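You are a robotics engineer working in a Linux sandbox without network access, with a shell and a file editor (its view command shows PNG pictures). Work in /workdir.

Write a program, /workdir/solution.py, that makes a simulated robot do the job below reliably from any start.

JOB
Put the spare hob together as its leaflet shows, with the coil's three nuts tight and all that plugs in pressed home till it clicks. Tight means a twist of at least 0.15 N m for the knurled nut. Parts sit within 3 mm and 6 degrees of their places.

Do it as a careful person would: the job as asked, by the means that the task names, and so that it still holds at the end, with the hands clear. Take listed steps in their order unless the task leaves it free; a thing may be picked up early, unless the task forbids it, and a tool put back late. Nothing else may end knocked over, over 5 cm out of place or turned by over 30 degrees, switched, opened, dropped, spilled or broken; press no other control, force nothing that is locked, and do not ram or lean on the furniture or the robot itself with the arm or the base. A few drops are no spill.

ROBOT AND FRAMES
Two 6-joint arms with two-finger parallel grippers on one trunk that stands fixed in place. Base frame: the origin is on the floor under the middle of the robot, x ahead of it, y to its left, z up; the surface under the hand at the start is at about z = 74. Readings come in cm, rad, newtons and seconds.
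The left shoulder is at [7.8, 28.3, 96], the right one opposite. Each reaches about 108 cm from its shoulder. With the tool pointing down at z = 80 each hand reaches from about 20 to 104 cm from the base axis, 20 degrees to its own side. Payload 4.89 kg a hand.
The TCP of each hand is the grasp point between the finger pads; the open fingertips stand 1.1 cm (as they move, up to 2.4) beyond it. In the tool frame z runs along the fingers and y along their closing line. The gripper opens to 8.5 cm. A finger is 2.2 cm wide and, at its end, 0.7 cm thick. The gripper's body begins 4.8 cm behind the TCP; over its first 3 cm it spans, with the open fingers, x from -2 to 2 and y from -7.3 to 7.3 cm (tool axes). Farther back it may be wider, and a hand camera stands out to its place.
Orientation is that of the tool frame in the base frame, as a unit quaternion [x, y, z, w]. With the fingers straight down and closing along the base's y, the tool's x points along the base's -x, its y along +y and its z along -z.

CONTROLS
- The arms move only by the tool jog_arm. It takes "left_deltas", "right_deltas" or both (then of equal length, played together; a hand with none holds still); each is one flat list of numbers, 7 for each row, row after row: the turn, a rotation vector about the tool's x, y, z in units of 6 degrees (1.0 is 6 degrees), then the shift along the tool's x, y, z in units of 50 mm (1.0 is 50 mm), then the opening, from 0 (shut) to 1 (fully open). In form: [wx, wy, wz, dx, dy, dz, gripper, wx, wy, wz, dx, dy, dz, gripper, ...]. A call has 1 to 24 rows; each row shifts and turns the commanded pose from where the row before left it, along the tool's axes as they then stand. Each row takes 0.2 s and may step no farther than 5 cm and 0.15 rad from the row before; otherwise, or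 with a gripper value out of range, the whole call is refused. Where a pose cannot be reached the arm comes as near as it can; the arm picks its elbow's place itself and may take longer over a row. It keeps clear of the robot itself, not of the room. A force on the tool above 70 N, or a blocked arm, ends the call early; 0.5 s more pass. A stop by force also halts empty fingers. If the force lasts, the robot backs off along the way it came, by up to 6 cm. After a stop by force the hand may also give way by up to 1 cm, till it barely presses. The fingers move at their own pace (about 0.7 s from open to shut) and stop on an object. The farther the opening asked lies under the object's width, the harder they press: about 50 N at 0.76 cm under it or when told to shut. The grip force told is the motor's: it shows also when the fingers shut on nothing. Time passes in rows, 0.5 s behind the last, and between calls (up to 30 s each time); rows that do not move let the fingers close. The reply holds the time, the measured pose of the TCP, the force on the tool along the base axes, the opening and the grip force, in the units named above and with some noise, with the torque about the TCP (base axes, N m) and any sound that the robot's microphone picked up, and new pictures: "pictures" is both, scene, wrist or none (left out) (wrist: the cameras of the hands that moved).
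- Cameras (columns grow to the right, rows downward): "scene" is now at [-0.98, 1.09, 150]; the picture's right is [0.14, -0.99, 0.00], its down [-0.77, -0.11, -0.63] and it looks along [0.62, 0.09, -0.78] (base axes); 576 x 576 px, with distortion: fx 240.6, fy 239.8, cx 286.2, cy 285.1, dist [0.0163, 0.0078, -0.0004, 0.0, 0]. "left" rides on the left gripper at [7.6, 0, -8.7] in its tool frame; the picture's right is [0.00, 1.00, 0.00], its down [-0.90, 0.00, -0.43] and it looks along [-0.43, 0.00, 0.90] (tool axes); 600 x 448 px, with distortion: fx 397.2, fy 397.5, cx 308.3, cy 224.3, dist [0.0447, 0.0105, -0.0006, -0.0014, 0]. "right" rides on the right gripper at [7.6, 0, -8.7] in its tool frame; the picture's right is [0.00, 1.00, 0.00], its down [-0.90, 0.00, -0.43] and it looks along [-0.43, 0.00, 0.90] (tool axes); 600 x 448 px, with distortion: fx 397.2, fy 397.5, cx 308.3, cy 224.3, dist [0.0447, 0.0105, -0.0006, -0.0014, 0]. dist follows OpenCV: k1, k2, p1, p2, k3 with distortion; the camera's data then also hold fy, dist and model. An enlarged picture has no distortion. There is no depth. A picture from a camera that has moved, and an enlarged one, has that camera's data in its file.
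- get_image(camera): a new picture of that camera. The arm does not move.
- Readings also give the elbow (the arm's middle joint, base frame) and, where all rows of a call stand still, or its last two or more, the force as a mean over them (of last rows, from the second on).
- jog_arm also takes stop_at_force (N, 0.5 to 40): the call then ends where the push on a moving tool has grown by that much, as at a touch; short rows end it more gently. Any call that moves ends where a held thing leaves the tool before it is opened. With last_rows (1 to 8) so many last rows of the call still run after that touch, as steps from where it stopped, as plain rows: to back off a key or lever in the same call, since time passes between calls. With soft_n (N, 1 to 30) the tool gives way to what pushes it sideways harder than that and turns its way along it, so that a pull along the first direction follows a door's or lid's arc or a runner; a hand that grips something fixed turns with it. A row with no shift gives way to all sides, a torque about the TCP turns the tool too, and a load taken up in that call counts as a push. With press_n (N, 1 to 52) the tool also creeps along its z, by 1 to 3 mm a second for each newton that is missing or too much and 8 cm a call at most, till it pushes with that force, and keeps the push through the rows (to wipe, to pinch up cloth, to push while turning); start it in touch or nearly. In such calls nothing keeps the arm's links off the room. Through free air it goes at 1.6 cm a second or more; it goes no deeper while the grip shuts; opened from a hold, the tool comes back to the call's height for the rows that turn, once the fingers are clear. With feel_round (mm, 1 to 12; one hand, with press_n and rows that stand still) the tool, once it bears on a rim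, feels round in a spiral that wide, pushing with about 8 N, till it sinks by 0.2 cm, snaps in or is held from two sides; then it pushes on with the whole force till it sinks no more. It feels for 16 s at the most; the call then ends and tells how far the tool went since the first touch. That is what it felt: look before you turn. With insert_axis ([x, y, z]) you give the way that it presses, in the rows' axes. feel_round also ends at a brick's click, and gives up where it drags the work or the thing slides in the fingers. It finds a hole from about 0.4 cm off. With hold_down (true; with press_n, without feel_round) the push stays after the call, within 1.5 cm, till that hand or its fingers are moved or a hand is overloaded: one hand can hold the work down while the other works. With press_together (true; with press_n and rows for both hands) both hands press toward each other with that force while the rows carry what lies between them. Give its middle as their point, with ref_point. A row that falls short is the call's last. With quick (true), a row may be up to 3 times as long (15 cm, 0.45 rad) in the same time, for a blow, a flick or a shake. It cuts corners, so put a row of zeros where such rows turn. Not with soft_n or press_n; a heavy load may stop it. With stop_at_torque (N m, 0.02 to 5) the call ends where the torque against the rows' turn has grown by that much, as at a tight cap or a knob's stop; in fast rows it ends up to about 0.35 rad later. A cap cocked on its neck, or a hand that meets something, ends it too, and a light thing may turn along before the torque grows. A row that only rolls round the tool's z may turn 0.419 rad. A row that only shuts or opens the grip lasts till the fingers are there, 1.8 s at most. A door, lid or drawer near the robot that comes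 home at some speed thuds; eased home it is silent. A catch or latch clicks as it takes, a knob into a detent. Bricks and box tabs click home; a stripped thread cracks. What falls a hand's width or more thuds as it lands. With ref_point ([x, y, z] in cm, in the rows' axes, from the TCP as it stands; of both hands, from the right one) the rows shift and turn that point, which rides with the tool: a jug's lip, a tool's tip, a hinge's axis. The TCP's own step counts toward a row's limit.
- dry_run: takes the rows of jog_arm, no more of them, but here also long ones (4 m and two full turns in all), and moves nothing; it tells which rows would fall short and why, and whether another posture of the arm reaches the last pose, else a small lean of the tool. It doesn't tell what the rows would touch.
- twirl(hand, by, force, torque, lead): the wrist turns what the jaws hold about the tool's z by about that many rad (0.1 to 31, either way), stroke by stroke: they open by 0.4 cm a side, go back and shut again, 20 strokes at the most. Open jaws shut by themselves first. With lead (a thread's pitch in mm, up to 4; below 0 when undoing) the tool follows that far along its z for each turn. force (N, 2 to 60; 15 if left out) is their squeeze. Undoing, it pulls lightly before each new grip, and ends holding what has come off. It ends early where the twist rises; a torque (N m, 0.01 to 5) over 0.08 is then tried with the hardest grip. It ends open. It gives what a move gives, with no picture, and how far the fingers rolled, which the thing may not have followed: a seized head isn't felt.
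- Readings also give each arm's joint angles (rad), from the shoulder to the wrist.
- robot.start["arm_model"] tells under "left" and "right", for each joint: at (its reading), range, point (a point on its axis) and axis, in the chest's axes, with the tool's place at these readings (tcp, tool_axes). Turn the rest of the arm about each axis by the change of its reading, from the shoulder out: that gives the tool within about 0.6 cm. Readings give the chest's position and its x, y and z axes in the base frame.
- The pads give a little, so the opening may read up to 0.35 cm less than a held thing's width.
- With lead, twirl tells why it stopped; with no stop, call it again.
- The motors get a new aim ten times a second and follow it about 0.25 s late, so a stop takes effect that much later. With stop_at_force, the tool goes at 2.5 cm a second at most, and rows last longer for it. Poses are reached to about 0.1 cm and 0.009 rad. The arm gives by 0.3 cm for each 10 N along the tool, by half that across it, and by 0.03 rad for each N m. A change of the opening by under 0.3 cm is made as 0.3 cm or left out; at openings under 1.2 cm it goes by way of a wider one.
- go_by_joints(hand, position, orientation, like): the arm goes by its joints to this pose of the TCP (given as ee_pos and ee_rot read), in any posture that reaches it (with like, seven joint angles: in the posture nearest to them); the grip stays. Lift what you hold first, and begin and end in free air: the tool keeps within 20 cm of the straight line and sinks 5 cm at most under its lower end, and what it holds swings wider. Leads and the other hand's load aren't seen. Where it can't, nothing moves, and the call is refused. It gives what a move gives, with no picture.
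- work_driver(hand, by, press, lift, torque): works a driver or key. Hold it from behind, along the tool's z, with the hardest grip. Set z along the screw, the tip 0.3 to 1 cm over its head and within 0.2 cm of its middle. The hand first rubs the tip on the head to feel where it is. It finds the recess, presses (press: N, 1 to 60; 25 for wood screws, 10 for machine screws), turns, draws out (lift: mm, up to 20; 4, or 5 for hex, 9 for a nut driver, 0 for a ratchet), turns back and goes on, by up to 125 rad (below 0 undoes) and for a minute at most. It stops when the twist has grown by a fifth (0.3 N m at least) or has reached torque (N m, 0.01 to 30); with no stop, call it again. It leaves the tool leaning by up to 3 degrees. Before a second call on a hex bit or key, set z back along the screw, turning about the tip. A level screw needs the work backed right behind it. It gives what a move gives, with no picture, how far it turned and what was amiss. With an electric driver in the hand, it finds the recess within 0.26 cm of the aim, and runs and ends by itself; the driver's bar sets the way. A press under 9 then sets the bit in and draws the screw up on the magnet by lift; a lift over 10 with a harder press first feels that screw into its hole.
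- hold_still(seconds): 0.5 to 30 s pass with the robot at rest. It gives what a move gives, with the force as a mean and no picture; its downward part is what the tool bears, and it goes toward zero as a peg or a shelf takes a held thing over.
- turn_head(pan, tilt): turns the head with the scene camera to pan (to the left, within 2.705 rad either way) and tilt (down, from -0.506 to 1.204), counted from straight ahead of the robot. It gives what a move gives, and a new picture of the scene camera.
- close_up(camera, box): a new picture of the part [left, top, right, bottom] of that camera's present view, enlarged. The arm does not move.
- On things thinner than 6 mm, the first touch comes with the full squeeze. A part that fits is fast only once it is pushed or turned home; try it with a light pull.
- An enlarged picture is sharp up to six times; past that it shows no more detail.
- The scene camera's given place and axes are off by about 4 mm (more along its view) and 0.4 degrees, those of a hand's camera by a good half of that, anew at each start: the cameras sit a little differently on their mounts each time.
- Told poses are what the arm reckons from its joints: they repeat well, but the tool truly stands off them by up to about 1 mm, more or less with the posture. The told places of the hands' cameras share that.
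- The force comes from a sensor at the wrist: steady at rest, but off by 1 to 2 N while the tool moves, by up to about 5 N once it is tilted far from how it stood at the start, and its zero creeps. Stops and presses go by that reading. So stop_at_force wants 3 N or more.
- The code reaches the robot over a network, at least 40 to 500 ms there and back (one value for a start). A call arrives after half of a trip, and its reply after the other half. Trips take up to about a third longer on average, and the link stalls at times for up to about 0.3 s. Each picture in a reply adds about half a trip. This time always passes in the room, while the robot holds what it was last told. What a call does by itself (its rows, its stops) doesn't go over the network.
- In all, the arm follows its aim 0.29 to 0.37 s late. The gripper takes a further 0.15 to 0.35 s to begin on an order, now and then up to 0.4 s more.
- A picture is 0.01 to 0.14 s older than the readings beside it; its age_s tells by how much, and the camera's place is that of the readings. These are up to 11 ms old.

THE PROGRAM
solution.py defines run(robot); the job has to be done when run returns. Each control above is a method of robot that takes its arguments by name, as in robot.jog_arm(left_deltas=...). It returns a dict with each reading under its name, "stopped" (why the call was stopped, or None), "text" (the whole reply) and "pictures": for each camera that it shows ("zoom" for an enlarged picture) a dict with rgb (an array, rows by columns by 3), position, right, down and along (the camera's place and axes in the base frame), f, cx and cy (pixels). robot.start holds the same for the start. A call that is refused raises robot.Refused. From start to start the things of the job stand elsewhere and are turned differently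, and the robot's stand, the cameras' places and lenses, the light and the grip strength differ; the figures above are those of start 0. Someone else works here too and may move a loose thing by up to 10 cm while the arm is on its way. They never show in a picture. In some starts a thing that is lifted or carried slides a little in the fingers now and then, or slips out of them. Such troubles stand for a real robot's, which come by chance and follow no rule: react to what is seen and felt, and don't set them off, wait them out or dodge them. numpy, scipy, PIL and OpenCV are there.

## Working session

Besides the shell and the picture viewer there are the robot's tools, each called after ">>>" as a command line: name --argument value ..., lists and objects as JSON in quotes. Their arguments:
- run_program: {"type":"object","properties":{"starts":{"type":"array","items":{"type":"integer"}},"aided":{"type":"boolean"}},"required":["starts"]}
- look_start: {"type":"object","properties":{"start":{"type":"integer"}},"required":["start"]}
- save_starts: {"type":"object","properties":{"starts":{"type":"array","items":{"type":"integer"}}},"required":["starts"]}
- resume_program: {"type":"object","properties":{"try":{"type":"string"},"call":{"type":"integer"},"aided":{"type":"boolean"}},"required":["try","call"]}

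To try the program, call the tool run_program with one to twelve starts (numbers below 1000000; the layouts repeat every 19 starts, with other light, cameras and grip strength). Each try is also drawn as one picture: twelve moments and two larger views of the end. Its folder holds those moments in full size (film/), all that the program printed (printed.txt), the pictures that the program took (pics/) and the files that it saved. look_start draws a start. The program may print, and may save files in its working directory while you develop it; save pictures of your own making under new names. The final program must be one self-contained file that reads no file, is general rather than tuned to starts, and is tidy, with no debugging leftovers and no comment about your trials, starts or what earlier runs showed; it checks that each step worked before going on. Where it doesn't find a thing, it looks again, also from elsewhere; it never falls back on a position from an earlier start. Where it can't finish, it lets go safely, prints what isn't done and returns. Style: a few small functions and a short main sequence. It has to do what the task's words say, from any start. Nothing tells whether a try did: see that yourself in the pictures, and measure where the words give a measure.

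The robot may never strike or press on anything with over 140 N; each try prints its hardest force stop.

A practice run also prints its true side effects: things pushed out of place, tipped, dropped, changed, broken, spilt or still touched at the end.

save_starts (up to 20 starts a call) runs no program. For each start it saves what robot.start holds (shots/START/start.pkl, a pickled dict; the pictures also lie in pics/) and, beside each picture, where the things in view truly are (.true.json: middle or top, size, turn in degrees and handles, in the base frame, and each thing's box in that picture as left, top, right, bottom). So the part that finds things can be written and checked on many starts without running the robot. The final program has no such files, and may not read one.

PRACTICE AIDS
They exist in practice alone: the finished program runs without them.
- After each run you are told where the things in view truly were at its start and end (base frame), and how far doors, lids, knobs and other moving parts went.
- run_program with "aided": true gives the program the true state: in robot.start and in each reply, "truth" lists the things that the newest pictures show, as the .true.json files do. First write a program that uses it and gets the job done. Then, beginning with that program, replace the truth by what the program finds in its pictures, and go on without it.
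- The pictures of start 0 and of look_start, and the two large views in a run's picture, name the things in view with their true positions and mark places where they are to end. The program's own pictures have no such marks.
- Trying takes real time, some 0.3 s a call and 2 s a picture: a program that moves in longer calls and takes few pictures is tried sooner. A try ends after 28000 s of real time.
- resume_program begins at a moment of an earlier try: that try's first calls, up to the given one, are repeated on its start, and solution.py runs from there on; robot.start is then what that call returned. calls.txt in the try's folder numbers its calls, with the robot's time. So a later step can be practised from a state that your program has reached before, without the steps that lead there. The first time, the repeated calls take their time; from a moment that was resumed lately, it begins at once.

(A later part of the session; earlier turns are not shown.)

```bash
cd /workdir && ls && wc -l src/* && cat src/10_geometry.py src/30_hand.py src/35_kinds.py
```

```text
dev
pics
runs
shots
solution.py
src
start0
tmp
  207 src/10_geometry.py
  169 src/20_vision.py
  174 src/30_hand.py
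  206 src/35_kinds.py
  327 src/40_room.py
  186 src/50_plan.py
  541 src/60_work.py
   13 src/70_main.py
 1823 total
import collections
import contextlib
import copy
import functools
import itertools
import re

import cv2
import numpy as np
from scipy.optimize import least_squares
from scipy.spatial import cKDTree
from scipy.spatial.transform import Rotation

# Lengths are in cm and angles in degrees. A pose is a 4 x 4 matrix.
X, Y, Z = np.eye(3)
CUBE = np.array([[i, j, k] for i in (-1, 1) for j in (-1, 1) for k in (-1, 1)])


class Trouble(Exception):
    """A step did not work."""


class Stuck(Exception):
    """The job cannot be carried on."""


class Slip(Trouble):
    """A held thing has left the fingers."""


# ---------------------------------------------------------------- poses

def shift(x=0.0, y=0.0, z=0.0):
    pose = np.eye(4)
    pose[:3, 3] = x, y, z
    return pose


def turn(vector):
    pose = np.eye(4)
    pose[:3, :3] = Rotation.from_rotvec(np.radians(vector)).as_matrix()
    return pose


def turn_of(pose):
    return np.degrees(Rotation.from_matrix(pose[:3, :3]).as_rotvec())


def flat(x, y, z, yaw=0.0):
    return shift(x, y, z) @ turn(Z * yaw)


def tilt_of(pose):
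    """How far a pose's z axis is from the vertical, up or down."""
    return np.degrees(np.arccos(min(abs(pose[2, 2]), 1)))


def yaw_of(pose):
    """Heading of a pose, taken from its y axis."""
    return np.degrees(np.arctan2(-pose[0, 1], pose[1, 1]))


def nudged(pose, step):
    """The pose shifted by step[:3] and turned about its origin by step[3:], in outer axes."""
    return shift(*(pose[:3, 3] + step[:3])) @ turn(step[3:]) @ shift(*-pose[:3, 3]) @ pose


def alike(one, other):
    return norm(one[:3, 3] - other[:3, 3]) < 0.6 and abs(one[:3, :3] - other[:3, :3]).max() < 0.1


def apply(pose, points):
    return np.asarray(points, float) @ pose[:3, :3].T + pose[:3, 3]


def wrapped(angle, period=360.0):
    return (angle + period / 2) % period - period / 2


inv = np.linalg.inv
norm = np.linalg.norm


# ---------------------------------------------------------------- shapes

def box(x, y, bottom, top, length, width):
    """A solid: the axis it is round about (none), its middle and its half sizes."""
    return None, np.array([x, y, (bottom + top) / 2]), np.array([length, width, top - bottom]) / 2


def rod(x, y, bottom, top, diameter):
    return 2, np.array([x, y, (bottom + top) / 2]), np.array([diameter, diameter, top - bottom]) / 2


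def lying_rod(x, z, length, diameter):
    return 0, np.array([x, 0, z]), np.array([length, diameter, diameter]) / 2


def ends_of(solid, pitch):
    """Points and tangents round both end faces of a solid."""
    axis, middle, half = solid
    roll = 0 if axis is None else axis + 1
    a, b, c = np.roll(half, -roll)
    rims = np.vstack([rectangle(0, 0, z, 2 * a, 2 * b, pitch) if axis is None else circle(0, 0, z, 2 * a, pitch)
                      for z in (-c, c)])
    return np.c_[np.roll(rims[:, :3], roll, 1) + middle, np.roll(rims[:, 3:], roll, 1)]


def segment(a, b, pitch):
    """Points and tangents along a straight edge, without its ends."""
    count = max(2, round(norm(b - a) / pitch))
    points = a + (b - a) * ((np.arange(count) + 0.5) / count)[:, None]
    return np.c_[points, np.tile((b - a) / norm(b - a), (count, 1))]


def circle(x, y, z, diameter, pitch=0.1):
    angle = np.linspace(0, 2 * np.pi, max(12, round(np.pi * diameter / pitch)), endpoint=False)
    c, s = np.cos(angle), np.sin(angle)
    return np.c_[x + c * diameter / 2, y + s * diameter / 2, z + 0 * c, -s, c, 0 * c]


def rectangle(x, y, z, length, width, pitch=0.2):
    corners = np.array([[1, 1, 0], [-1, 1, 0], [-1, -1, 0], [1, -1, 0]]) * [length / 2, width / 2, 0] + [x, y, z]
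    return np.vstack([segment(corners[i - 1], corners[i], pitch) for i in range(4)])


def skin(solids, pitch):
    """Points all over the surfaces of some solids."""
    points = []
    for axis, middle, half in solids:
        grid = np.stack(np.meshgrid(*(np.linspace(-1, 1, int(2 * size / pitch) + 2) for size in half)), -1)
        grid = grid[abs(grid).max(3) == 1]
        if axis is not None:
            across = grid * (1 - np.eye(3)[axis])
            grid += across * (abs(across).max(1) / (norm(across, axis=1) + 1e-9) - 1)[:, None]
        points.append(middle + grid * half)
    return np.vstack(points)


def blocked(points, eye, solids):
    """Which points have a solid between them and the eye."""
    way = eye - points + 1e-9
    hit = np.zeros(len(points), bool)
    for axis, middle, half in solids:
        start, half = points - middle, half - 0.015
        one, other = (-half - start) / way, (half - start) / way
        near, far = np.minimum(one, other).max(1), np.maximum(one, other).min(1)
        if axis is not None:
            cross = 1 - np.eye(3)[axis]
            a, b, c = way ** 2 @ cross, (way * start) @ cross, start ** 2 @ cross - half[axis - 1] ** 2
            root = np.sqrt(np.maximum(b * b - a * c, 0))
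            near, far = np.maximum(near, (-b - root) / a), np.minimum(far, (-b + root) / a)
        hit |= (near < far) & (far > 0)
    return hit


class Shape:
    """Boxes and rods, with further edges (marks) and thin bright lines drawn on them.

    The plain solids hide what is behind them, but their own edges are not looked for.
    """

    def __init__(self, solids=(), marks=(), lines=(), plain=(), pitch=0.12):
        self.solids, self.pitch = list(solids) + list(plain), pitch
        self.rods = [solid for solid in solids if solid[0] is not None]
        self.lines = np.vstack([np.zeros((0, 6)), *lines])
        uprights = [segment(middle + half * [i, j, -1], middle + half * [i, j, 1], pitch)
                    for axis, middle, half in solids if axis is None for i in (-1, 1) for j in (-1, 1)]
        self.edges = np.vstack([*marks, *(ends_of(solid, pitch) for solid in solids), *uprights])
        self.hulls = [apply(shift(*middle), half * CUBE) if axis is None else ends_of((axis, middle, half), 1.0)[:, :3]
                      for axis, middle, half in self.solids]
        self.middle = (self.edges[:, :3].min(0) + self.edges[:, :3].max(0)) / 2
        self.radius = norm(self.edges[:, :3] - self.middle, axis=1).max()

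    def skin(self):
        return skin(self.solids, 0.6 + self.radius / 40)

    def outline(self, eye):
        """Points, tangents and is-a-line flags of the edges that an eye (in the shape's axes) sees."""
        edges = [self.lines, self.edges]
        for axis, middle, half in self.rods:
            along, radius = np.eye(3)[axis], half[axis - 1]
            away = (eye - middle) * (1 - along)
            share = radius / max(norm(away), 1e-6)
            for side in (-1, 1) if share < 0.8 else ():
                rim = middle + share * (share * away + side * np.sqrt(1 - share ** 2) * np.cross(along, away))
                edges.append(segment(rim - half * along, rim + half * along, self.pitch))
        edges = np.vstack(edges)
        seen = ~blocked(edges[:, :3], eye, self.solids)
        return edges[seen, :3], edges[seen, 3:], (np.arange(len(edges)) < len(self.lines))[seen]


class Group:
    """Shapes in fixed poses that hide one another. It serves as one shape, of the size of the first."""

    def __init__(self, members):
        self.members = members
        self.middle, self.radius = members[0][1].middle, members[0][1].radius

    def outline(self, eye):
        parts = [(pose, *shape.outline(apply(inv(pose), eye))) for pose, shape in self.members]
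        edges = np.vstack([np.c_[apply(pose, points), tangents @ pose[:3, :3].T, is_line]
                           for pose, points, tangents, is_line in parts])
        for pose, shape in self.members:
            edges = edges[~blocked(apply(inv(pose), edges[:, :3]), apply(inv(pose), eye), shape.solids)]
        return edges[:, :3], edges[:, 3:6], edges[:, 6] > 0


# ---------------------------------------------------------------- the arms

WIDE = 8.5
DOWN = turn(Y * 180)
CAMERA = shift(7.6, 0, -8.7) @ turn(Y * -25.6) @ turn(Z * 90)


def fingertip(gap):
    """How far the fingertips stand beyond the TCP."""
    return np.sqrt(5.75 ** 2 - (gap / 2 - 0.567) ** 2) - 3.3


def fingers(gap):
    """Pads, their backing and the knuckles, in the tool's axes."""
    tip = fingertip(gap)
    return [box(0, side * (gap / 2 + out), tip - far, tip - near, length, width) for side in (-1, 1)
            for out, far, near, length, width in ((0.35, 3.8, 0, 2.2, 0.7), (1.0, 4, 0.6, 1.4, 0.7),
                                                  (1.5, 7, 4, 2.8, 3.0))]


@functools.lru_cache(None)
def hand_points(width, play, margin):
    """Points round a hand whose fingers move between a width and so much play a side, with a margin."""
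    tip, out, wide = fingertip(width), play + margin, 2 * margin + 0.8
    pads = [box(0, side * (width + out + thick) / 2, tip - far, tip - near, length + 2 * margin, out + thick)
            for side in (-1, 1) for thick, far, near, length in ((0.7, 3.8, 0, 2.2), (1.35, 4.3, 0.6, 1.4))]
    spans = np.linspace(width + 2 * out + 6, max(13.2, width + 6) + wide, 5)
    levels = np.linspace(tip - 4.2, -7, 5)
    body = [*(box(0, 0, level - 1.3, level, 2.7 + wide, span) for level, span in zip(levels, spans)),
            box(0, 0, -9, -4.5, 4 + wide, 8), rod(0, 0, -20, -8, 7.5 + wide),
            box(8.2, 0, -11.9, -7.8, 3.4 + wide, 2.8 + wide), box(-4.2, 0, -12.5, -7.7, 2.4 + wide, 4 + wide)]
    return np.vstack([skin(pads, 0.45), skin(body, 1.3)])


def finger_edges(gap):
    tip, edges = fingertip(gap), []
    for side in (-1, 1):
        for x, ends in ((1.092, [(0.652, 0.46), (0.652, 3.5)]), (1.092, [(0.146, 1.1), (0.146, 3.5)]),
                        (1.092, [(0.1, 0.36), (0.55, 0.36)]), (1.092, [(0.2, 3.768), (0.55, 3.768)]),
                        (-1.092, [(-0.009, 0.8), (-0.009, 3.4)])):
            edges.append(segment(*(np.array([x, side * (gap / 2 + out), tip - back]) for out, back in ends), 0.07))
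    return Shape(marks=edges)


def posture(sign, pose):
    """The three wrist joints' places and the last joint's roll for a tool pose; None where it is out of reach."""
    shoulder = np.array([6, 42 * sign, 96])
    last = pose[:3, 3] - 24.18 * pose[:3, 2]
    out = last - shoulder
    if norm(out[:2]) < 25:
        return None
    heading = np.arctan2(out[1], out[0]) + sign * np.arcsin(13.4 / norm(out[:2]))
    across = np.array([-np.sin(heading), np.cos(heading), 0])
    link = np.array([-pose[2, 2] * across[1], pose[2, 2] * across[0], pose[0, 2] * across[1] - pose[1, 2] * across[0]])
    link /= norm(link)
    middle = last - 10.03 * link
    first = middle + 12.7 * sign * across
    if not 22 < norm(first - shoulder) < 81.2:
        return None
    return np.array([first, middle, last]), np.degrees(np.arctan2(link @ pose[:3, 1], -link @ pose[:3, 0]))


def eyeing(point, distance, yaw, slant):
    """The tool pose whose camera looks at a point, heading along yaw and slanting so far from straight down."""
    return flat(*point, yaw) @ turn(Y * (180 - slant)) @ turn(Z * 90) @ shift(z=-distance) @ inv(CAMERA)


class Hand:
    """One arm with its gripper and its camera."""

    def __init__(self, robot, side, sign):
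        self.robot, self.side, self.sign = robot, side, sign
        self.reply, self.opening = robot.start, WIDE
        self.lens = robot.start["pictures"][side]
        camera = shift(*self.lens["position"])
        camera[:3, :3] = Rotation.from_matrix(np.transpose([self.lens[way] for way in ("right", "down", "along")])).as_matrix()
        self.mount = inv(self.pose) @ camera
        self.clicked = False

    def reading(self, name):
        return self.reply[f"{self.side}_{name}"]

    @property
    def gap(self):
        return self.reading("finger_gap")

    @property
    def pose(self):
        pose = shift(*self.reading("ee_pos"))
        pose[:3, :3] = Rotation.from_quat(self.reading("ee_rot")).as_matrix()
        return pose

    def give(self):
        """How far the arm has to be aimed past a touch for each newton of a push straight down.

        It is twice as soft along the tool as across it.
        """
        way = -Z - self.pose[2, 2] * self.pose[:3, 2]
        return -0.05 * way / way[2]

    def order(self, control, **arguments):
        self.reply = getattr(self.robot, control)(**arguments)
        self.clicked |= bool(re.search("heard:.*(snap|click)", self.reply["text"]))
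        if "left the tool" in str(self.reply["stopped"]):
            raise Slip(f"something slipped out of the {self.side} hand")
        return self.reply["stopped"]

    def jog(self, poses, **options):
        """Run through these poses, one to a row. Returns why it stopped early, if it did."""
        steps = [inv(before) @ after for before, after in zip([self.pose] + poses, poses)]
        rows = np.array([[*turn_of(step) / 6, *step[:3, 3] / 5, self.opening / WIDE] for step in steps])
        for first in range(0, len(rows), 24):
            deltas = {f"{self.side}_deltas": rows[first:first + 24].ravel().tolist()}
            if self.order("jog_arm", pictures="none", **deltas, **options):
                return self.reply["stopped"]
        return None

    def way(self, start, end, stride):
        """Poses on a straight line, rolling the way round that the last joint allows."""
        postures = [posture(self.sign, pose) for pose in (start, end)]
        roll, end_roll = [found[1] for found in postures] if all(postures) else (0, 0)
        swing = turn_of(turn(Z * roll) @ inv(start) @ end @ turn(Z * -end_roll))
        offset = end[:3, 3] - start[:3, 3]
        count = int(max(norm(offset) / stride, (norm(swing) + abs(end_roll - roll)) / min(8, 3 * stride))) + 1
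        return [shift(*share * offset) @ start @ turn(Z * -roll) @ turn(share * swing)
                @ turn(Z * (roll + share * (end_roll - roll))) for share in np.arange(1, count + 1) / count]

    def move(self, *targets, stride=4.0, **options):
        poses = []
        for start, end in zip((self.pose,) + targets, targets):
            poses += poses[-1:] + self.way(start, end, stride)
        return self.jog(poses, **options)

    def settle(self, target):
        """Come as near to a pose as the arm can be aimed."""
        for _ in range(3):
            if abs(target[:3, 3] - self.pose[:3, 3]).max() < 0.06 and norm(turn_of(inv(self.pose) @ target)) < 0.35:
                return
            self.move(target, stride=1.0)

    def grip(self, opening):
        self.opening = float(np.clip(opening, 0, WIDE))
        self.jog([self.pose] * 2)

    def look(self, points=None):
        """A picture of the hand's camera, enlarged to these points."""
        size = np.array(self.lens["rgb"].shape[1::-1])
        low, high = np.zeros(2), size
        if points is not None:
            local = apply(inv(self.pose @ self.mount), points)
            pixels = [self.lens["cx"], self.lens["cy"]] + self.lens["f"] * local[:, :2] / np.maximum(local[:, 2:], 1)
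            low = np.clip(pixels.min(0) - 15, 0, size - 100)
            high = np.clip(pixels.max(0) + 15, low + 100, size)
        picture = self.robot.close_up(camera=self.side, box=[int(edge) for edge in (*low, *high)])["pictures"]["zoom"]
        return View(picture, self.pose @ self.mount, [(self.pose, fingers(self.gap))])

    def calibrate(self):
        """Find how the camera really sits on the hand, from where it sees the fingers."""
        steps = []
        for opening in (4, 6, WIDE):
            self.grip(opening)
            edges = finger_edges(self.gap)
            view = self.look(apply(self.pose, edges.edges[:, :3])).within(self.pose)
            view.screens = []
            seen, _ = search([view], edges, [shift(z=z) for z in np.arange(-0.8, 0.81, 0.1)], 0.8, 0.04)[0]
            seen, score = fit([view], edges, seen, np.array([0.3, 0.3, 0.3, 0.6, 0.6, 0.6]), (0.08, 0.06, 0.05, 0.04))
            if score > 0.75:
                error = inv(view.pose) @ inv(seen) @ view.pose
                steps.append([*error[:3, 3], *turn_of(error)])
        if steps:
            self.mount = self.mount @ nudged(np.eye(4), np.mean(steps, 0))
        return bool(steps)


# ---------------------------------------------------------------- the hob's parts

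def plug(length, width, height, spacing):
    """A block with two pin holes in its underside."""
    return Shape([box(0, 0, 0, height, length, width)], [circle(side * spacing / 2, 0, 0, 0.35) for side in (-1, 1)])


def lug(x, y):
    """The edges of one of the coil's arms, which has its hole at x, y."""
    hole, out = np.array([x, y, 0.43]), np.array([x, y, 0]) / np.hypot(x, y)
    across = np.cross(Z, out)
    sides = [segment(hole + side * across + (6.3 - np.hypot(x, y)) * out, hole + side * across + 0.4 * out, 0.2)
             for side in (-1, 1)]
    return np.vstack([circle(*hole, 0.7, 0.06), *sides])


UPRIGHT = np.eye(4)


class Kind:
    """A sort of part. Its axes stand in the middle of its underside, with x along its length.

    tint: its brightness, red over green and green over blue, as logarithms against the table's.
    colours: those of the patches that give it away in a picture, and size: how wide such a patch is.
    period: the turn about z after which it looks the same (0 for a round part).
    tips: the turns, from upright, in which it may lie after a fall. It may be laid out in the first few, too (laid).
    rough: a simpler shape to begin a search with.
    """

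    def __init__(self, name, shape, tint, colours=(), size=(0, 0), period=0, tips=(X * 90,), laid=0, rough=None):
        self.name, self.shape, self.tint, self.colours, self.size = name, shape, tint, colours, size
        self.period, self.tips, self.laid, self.rough = period, tips, laid, rough or shape

    def rests(self, count=None):
        """Its poses on the level 0: upright, and tipped in so many ways."""
        return [shift(z=-self.bottom(pose)) @ pose for pose in (UPRIGHT, *map(turn, self.tips[:count]))]

    def bottom(self, pose):
        return apply(pose, np.vstack(self.shape.hulls))[:, 2].min()

    def matches(self, tint, leeway=1.0):
        """Whether a tint may be its own. The nut's brass has to be yellower than copper, too."""
        off = (tint - self.tint) / leeway
        return (abs(off) < [0.9, 0.42, 0.65]).all() and (self is not NUT or off[2] - off[1] > -0.42)


POSTS = [(8.3, 0), (-3.8, 7.5), (-3.8, -7.5)]
SOCKETS = [(-0.6, -6, 1.845, 3.243), (2.9, -6, 1.845, 3.243), (0, 0, 1.447, 2.842), (4, 0, 1.838, 2.217),
           (-4.59, 0, 1.73, 4.54)]
FRAMES = [(-10.19, 0, 2.15, 10.34), (0, 6, 3.36, 3.36), (7.19, -5.6, 2.943, 6.134), (5.8, 6.2, 5.155, 5.155), *SOCKETS]
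PINS = [*((x, y + side * apart / 2, 0.7, 0.24) for side in (-1, 1)
          for x, y, apart in ((0, 0, 1.4), (4, 0, 1.0), (-0.6, -6, 1.8), (2.9, -6, 1.8), (-10.19, 0, 8))),
        (0, 6, 1.7, 0.9), (3.8, 8.2, 1.4, 0.4), (7.8, 4.2, 1.4, 0.4), (7.19, -3.2, 1.0, 0.4), (7.19, -8, 1.0, 0.4)]
BOARD = 1.1
OVER_TIPS, PLUG_TIPS = (X * 90, X * 180), (X * 90, Y * 90, X * 180)

BASE = Kind("base", Shape(
    [rod(x, y, BOARD, BOARD + 4.25, 0.6) for x, y in POSTS],
    [rectangle(-1.6, 0, 0.5, 23.8, 20, 0.5), rectangle(-1.6, 0, BOARD + 0.76, 22.5, 18.8, 0.5)],
    [rectangle(x, y, BOARD, length, width) for x, y, length, width in FRAMES],
    [box(-1.6, 0, 0, 0.9, 23.8, 20), box(-1.6, 0, 0, BOARD, 22.5, 18.8),
     *(rod(x, y, BOARD, BOARD + height, diameter) for x, y, height, diameter in PINS),
     *(box(-4.59, side * 1.475, BOARD, BOARD + 1.56, 1.33, 1.14) for side in (-1, 1)),
     *(box(-1.6 + side * 11.11, 0, 0, BOARD + 0.76, 0.28, 18.8) for side in (-1, 1)),
     *(box(-1.6, side * 9.26, 0, BOARD + 0.76, 22.5, 0.28) for side in (-1, 1))], 0.3), (-1.0, -0.7, 0.5), period=360)
CHOKE = Kind("choke", Shape(
    [rod(0, 0, 0.3, 1.15, 3.0)], [circle(0, 0, 1.4, 2.55), circle(0, 0, 1.4, 1.5)], plain=[rod(0, 0, 0, 1.39, 2.5)]),
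    (-1.1, 0.7, 0.9), ["warm"], (2.3, 4.5))
SINK = Kind("heat sink", Shape(
    [box(0, 0, 0, 0.5, 6, 2.8), *(box(0, y, 0.5, 2.4, 3.5, 0.17) for y in np.linspace(-1.315, 1.315, 6))],
    [circle(side * 2.4, 0, 0.5, 0.5) for side in (-1, 1)], pitch=0.2),
    (-0.2, 0, 0), ["pale", "dark"], (4, 9), 180, (*OVER_TIPS, Y * 123),
    rough=Shape([box(0, 0, 0, 0.5, 6, 2.8), box(0, 0, 0.5, 2.4, 3.5, 2.8)], pitch=0.2))
FAN = Kind("fan", Shape(
    [box(0, 0, 0, 1.5, 5, 5)], [circle(0, 0, 1.5, 4.4), circle(0, 0, 1.5, 1.8),
                                *(circle(x, y, 1.5, 0.5) for x in (-2, 2) for y in (-2, 2))]),
    (-1.3, 0.05, 0), ["dark"], (4.5, 9), 90)
FILTER = Kind("filter", plug(2.6, 1.2, 1.7, 1.4), (-0.5, 0.2, 1.7), ["warm"], (2, 4.5), 180, PLUG_TIPS, 1)
RELAY = Kind("relay", plug(2.0, 1.6, 1.8, 1.0), (-0.6, -0.5, -0.7), ["blue"], (1.5, 4.5), 180, PLUG_TIPS)
CAPACITOR = Kind("capacitor", plug(3.0, 1.6, 2.2, 1.8), (-1.4, 0.1, 0), ["dark"], (2.5, 5.5), 180, PLUG_TIPS, 1)
CONTROL = Kind("control board", Shape(
    [box(0, 0, 0, 1.2, 10, 1.8), box(0, 0, 1.2, 1.4, 12.4, 3.15), box(-3, 0, 1.4, 4.8, 3.55, 1.95),
     box(4, 0, 1.4, 2.77, 1.6, 1.6), rod(4, 0, 2.77, 6.8, 0.55)], pitch=0.2),
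    (-0.7, -0.1, 0.2), ["dark", "pale"], (3, 16), 360, (X * 100, X * -100), 2)
FUSE = Kind("fuse", Shape([lying_rod(0, 0.32, 3.2, 0.64)], [ends_of(lying_rod(0, 0.32, 2.14, 0.64), 0.08)], pitch=0.08),
            (-0.2, 0, 0), ["pale"], (2.5, 5), 180, ())
CRADLE = Kind("fuse in its cradle", Shape(
    [box(0, 0, -0.88, -0.68, 4.4, 1.8), lying_rod(0, 0.32, 3.2, 0.64),
     *(box(x, y, -0.68, 0.32, 0.6, 0.53) for x in (-1.2, 1.2) for y in (-0.635, 0.635))],
    plain=[box(x, 0, -0.68, 0, 0.6, 1.78) for x in (-1.2, 1.2)]), (-0.1, 0, 0), ["pale"], (2.5, 7), 180)
SPACER = Kind("spacer", Shape([rod(0, 0, 0, 2.8, 1.6)], [circle(0, 0, z, 0.73) for z in (0, 2.8)]),
              (0, 0, 0), ["pale"], (1.2, 5))
COIL = Kind("coil", Shape(
    [rod(0, 0, 1.15, 1.65, 0.55)],
    [circle(0, 0, 1.15, 2.2, 0.15), circle(0, 0, 1.11, 5.95, 0.3), circle(0, 0, 1.11, 12.17, 0.4),
     *(lug(x - 0.8, y) for x, y in POSTS)],
    plain=[rod(0, 0, 0, 1.1, 12.15), *(rod(x - 0.8, y, 0, 0.42, 2.0) for x, y in POSTS)]),
    (-1.3, 0.8, 0.9), period=360, tips=())
NUT = Kind("nut", Shape(
    [rod(0, 0, 0.45, 1.33, 2.14), rod(0, 0, 0, 0.5, 1.35)], [circle(0, 0, z, 0.64, 0.06) for z in (0, 1.4)],
    plain=[rod(0, 0, 0, 1.39, 1.3)]),
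    (-0.9, 0.45, 1.3), ["warm"], (1.5, 3.5), 0, (*OVER_TIPS, X * 49))
RED_CAP = Kind("red cap", Shape([rod(0, 0, 0, 1.12, 1.68)]), (-0.8, 1.2, 0.25), ["warm"], (1.2, 3), 0, OVER_TIPS)
COVER = Kind("cover", Shape(
    [box(10.9, 0, 5.9, 7.4, 2, 20)],
    [rectangle(0, 0, 5.9, 23.8, 20, 0.5), segment(np.array([-6.18, -10, 5.9]), np.array([-6.18, 10, 5.9]), 0.5),
     circle(-8.6, -4, 5.9, 1.1, 0.2), rectangle(-8.6, 3, 5.9, 1.8, 3.2, 0.3),
     *(circle(1.9, 0, 5.9, diameter, 0.5) for diameter in (13.6, 14.4, 5.5, 6.0)),
     *(rectangle(10.9, y, 7.4, 1.2, 0.4, 0.6) for y in range(-8, 9))],
    plain=[box(0, 0, 0, 5.9, 23.8, 20)], pitch=0.5), (-1.3, 0.2, 0.1), period=360, tips=())
KNOB = Kind("knob", Shape([rod(0, 0, 0, 1.8, 3.14)]), (-1.3, 0.1, 0), ["dark"], (2.5, 5.5), 0, OVER_TIPS)

SMALL = [CHOKE, SINK, FAN, FILTER, RELAY, CAPACITOR, CONTROL, CRADLE, FUSE, SPACER, NUT, RED_CAP, KNOB]
LARGE = [BASE, COVER, COIL]
# Parts that only the holes in their undersides tell up from down: how far apart these are, and how wide.
HOLES = {FILTER: (1.4, 0.35), RELAY: (1.0, 0.35), CAPACITOR: (1.8, 0.35), RED_CAP: (0, 0.55), KNOB: (0, 0.55)}
TWO_FACED = [*HOLES, NUT]


# A hold: the pose of the fingertips in a part's axes, the width between them and the most that it is good for.
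DRAG, CARRY, SEAT = range(3)
ROUND, ACROSS, ALONG = range(0, 360, 30), (0, 180), (90, 270)
TIPPED = (-90, -60, -50, -45, -40, 40, 45, 50, 60, 90)


def holds(point, width, yaws, pitches=(0,), use=SEAT):
    return [(flat(*point, yaw) @ DOWN @ turn(Y * pitch), width, use) for yaw in yaws for pitch in pitches]


def slanted(point, width, yaws, pitches=(15, 30), use=CARRY, past=0.5):
    """Holds with the pads' lowest corners just past a point."""
    return [(flat(*point, yaw) @ DOWN @ shift(past * side) @ turn(Y * -pitch * side) @ shift(-1.1 * side), width, use)
            for yaw in yaws for pitch in pitches for side in (-1, 1)]


def any_side(point, *widths, past=0.4):
    """Holds that close along x, y or z, where that has a width, with the fingers coming from any side."""
    return [(shift(*point) @ closing @ turn(Y * pitch) @ turn(Z * roll) @ shift(z=past), width, CARRY)
            for closing, width in zip((turn(Z * 90), UPRIGHT, turn(X * 90)), widths) if width
            for pitch in range(0, 360, 15) for roll in ACROSS]


def round_holds(level, low, width, height):
    return (holds((0, 0, level), width, ROUND) + slanted((0, 0, low), width, ROUND, (15, 30, 45))
            + any_side((0, 0, height / 2), width, 0, height))


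def plug_holds(length, width, height):
    return (holds((0, 0, height - 1.2), width, ACROSS) + holds((0, 0, height - 1.2), length, ALONG)
            + any_side((0, 0, height / 2), length, width, height))


def ridge_holds():
    """Holds on the cover's ridge. Off its middle, or leaning over the glass, they only serve to drag it."""
    found = holds((10.9, 0, 6.05), 2.0, ALONG) + slanted((10.9, 0, 5.98), 2.0, ALONG, (10, 20, 30), SEAT, 1.0)
    for y, lean, yaw in itertools.product((0, -7, 7), (0, 9, 15, 21), ALONG):
        sine = np.sin(np.radians(lean))
        found.append((shift(10.95, y, 5.95 + 2 * sine) @ turn(Y * -lean) @ turn(Z * yaw) @ DOWN, 2 + 0.8 * sine, DRAG))
    return found


HOLDS = {
    BASE: [hold for y in (0, -4, 4) for hold in holds((-12.71, y, BOARD + 0.2), 0.28, ALONG, use=DRAG)],
    CHOKE: round_holds(0.3, 0.2, 3.0, 1.4),
    SINK: holds((0, 0, 1.0), 2.8, ACROSS) + any_side((0, 0, 1.1), 0, 2.8, 2.4) + any_side((0, 0, 0.4), 6.0),
    FAN: [hold for z in (0.45, 0.85) for hold in holds((0, 0, z), 5.0, ACROSS + ALONG)] + any_side((0, 0, 0.75), 5, 5),
    FILTER: plug_holds(2.6, 1.2, 1.7),
    RELAY: plug_holds(2.0, 1.6, 1.8),
    CAPACITOR: plug_holds(3.0, 1.6, 2.2),
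    CONTROL: holds((-3, 0, 2.8), 1.95, ACROSS) + holds((-3, 0, 3.0), 3.55, ALONG, (-100, -80, *TIPPED, 80, 100), CARRY)
    + holds((-3, 0, 4.8), 3.55, ALONG, (-140, -130, -120, 120, 130, 140), CARRY)
    + holds((-3, 0, 3.0), 1.95, ACROSS, (-45, -30, -15, 15, 30, 45), CARRY) + any_side((-3, 0, 2.4), 0, 0, 4.8),
    FUSE: [hold for hold in slanted((0, 0, -0.08), 0.64, ACROSS, (30,), SEAT, 0.3) if hold[0][2, 0] > 0]
    + slanted((0, 0, 0.05), 0.64, ACROSS, (0, 15, 30, 45)) + slanted((0, 0, 0.05), 3.2, ALONG, (30, 45), past=0.1),
    SPACER: round_holds(1.3, 1.0, 1.6, 2.8),
    COIL: holds((0, 0, 0.6), 2.2, ROUND) + slanted((0, 0, 0.53), 2.2, ROUND, (8, 15, 25, 35), past=0.3),
    NUT: [hold for hold in round_holds(0.85, 0.3, 2.14, 1.4) if not 0.6 < hold[0][2, 2] < 0.9],  # not onto the collar
    RED_CAP: round_holds(0.3, 0.2, 1.68, 1.12),
    COVER: ridge_holds(),
    KNOB: round_holds(0.4, 0.2, 3.14, 1.8),
}
HOLDS[CRADLE] = [hold for hold in HOLDS[FUSE] if hold[1] < 1]


def off_middle(kind):
    """Further holds, for a part that is hemmed in: with the pads moved sideways as far as they still have it."""
    moved = [(tips @ shift(way), width, CARRY) for tips, width, _ in HOLDS[kind] for way in (-0.65, 0.65, -1.5, 1.5)]
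    return [hold for hold in moved if kind not in LARGE
            and abs(apply(inv(hold[0]), kind.shape.middle)[0]) < (1.6 if kind is FUSE else 0.7)]


HOOKS = [flat(12.3 + 0.8 * np.tan(np.radians(pitch)), 0, 6.5) @ turn(Y * (180 - pitch)) @ shift(-1.1) @ turn(Z * roll)
         for pitch in (30, 40) for roll in ACROSS]

# The parts that plug in, and where a fingertip may press on each.
CLICKING = {FILTER: (0, 0, 1.7), RELAY: (0, 0, 1.8), CAPACITOR: (0, 0, 2.2), CONTROL: (1, 0, 1.4), FUSE: (0, 0, 0.64),
            RED_CAP: (0, 0, 1.12), KNOB: (0, 0, 1.8)}

# The leaflet: each part's x, y, height and turn on the circuit board, in the order of the steps.
STEPS = [(CHOKE, 0, 6, 0, 0), (SINK, 7.19, -5.6, 0, 90), (FAN, 5.8, 6.2, 0, 0),
         (FILTER, 0, 0, 0, 90), (RELAY, 4, 0, 0, 90), (CAPACITOR, -0.6, -6, 0, 90), (CAPACITOR, 2.9, -6, 0, 90),
         (CONTROL, -10.19, 0, 0, -90), (FUSE, -4.59, 0, 1.09, 90),
         *((SPACER, x, y, 0, 0) for x, y in POSTS), (COIL, 0.8, 0, 2.8, 0), *((NUT, x, y, 3.22, 0) for x, y in POSTS),
         (RED_CAP, 0.8, 0, 3.95, 0), (COVER, -1.6, 0, -0.2, 0), (KNOB, -10.19, -4, 5.35, 0)]
```

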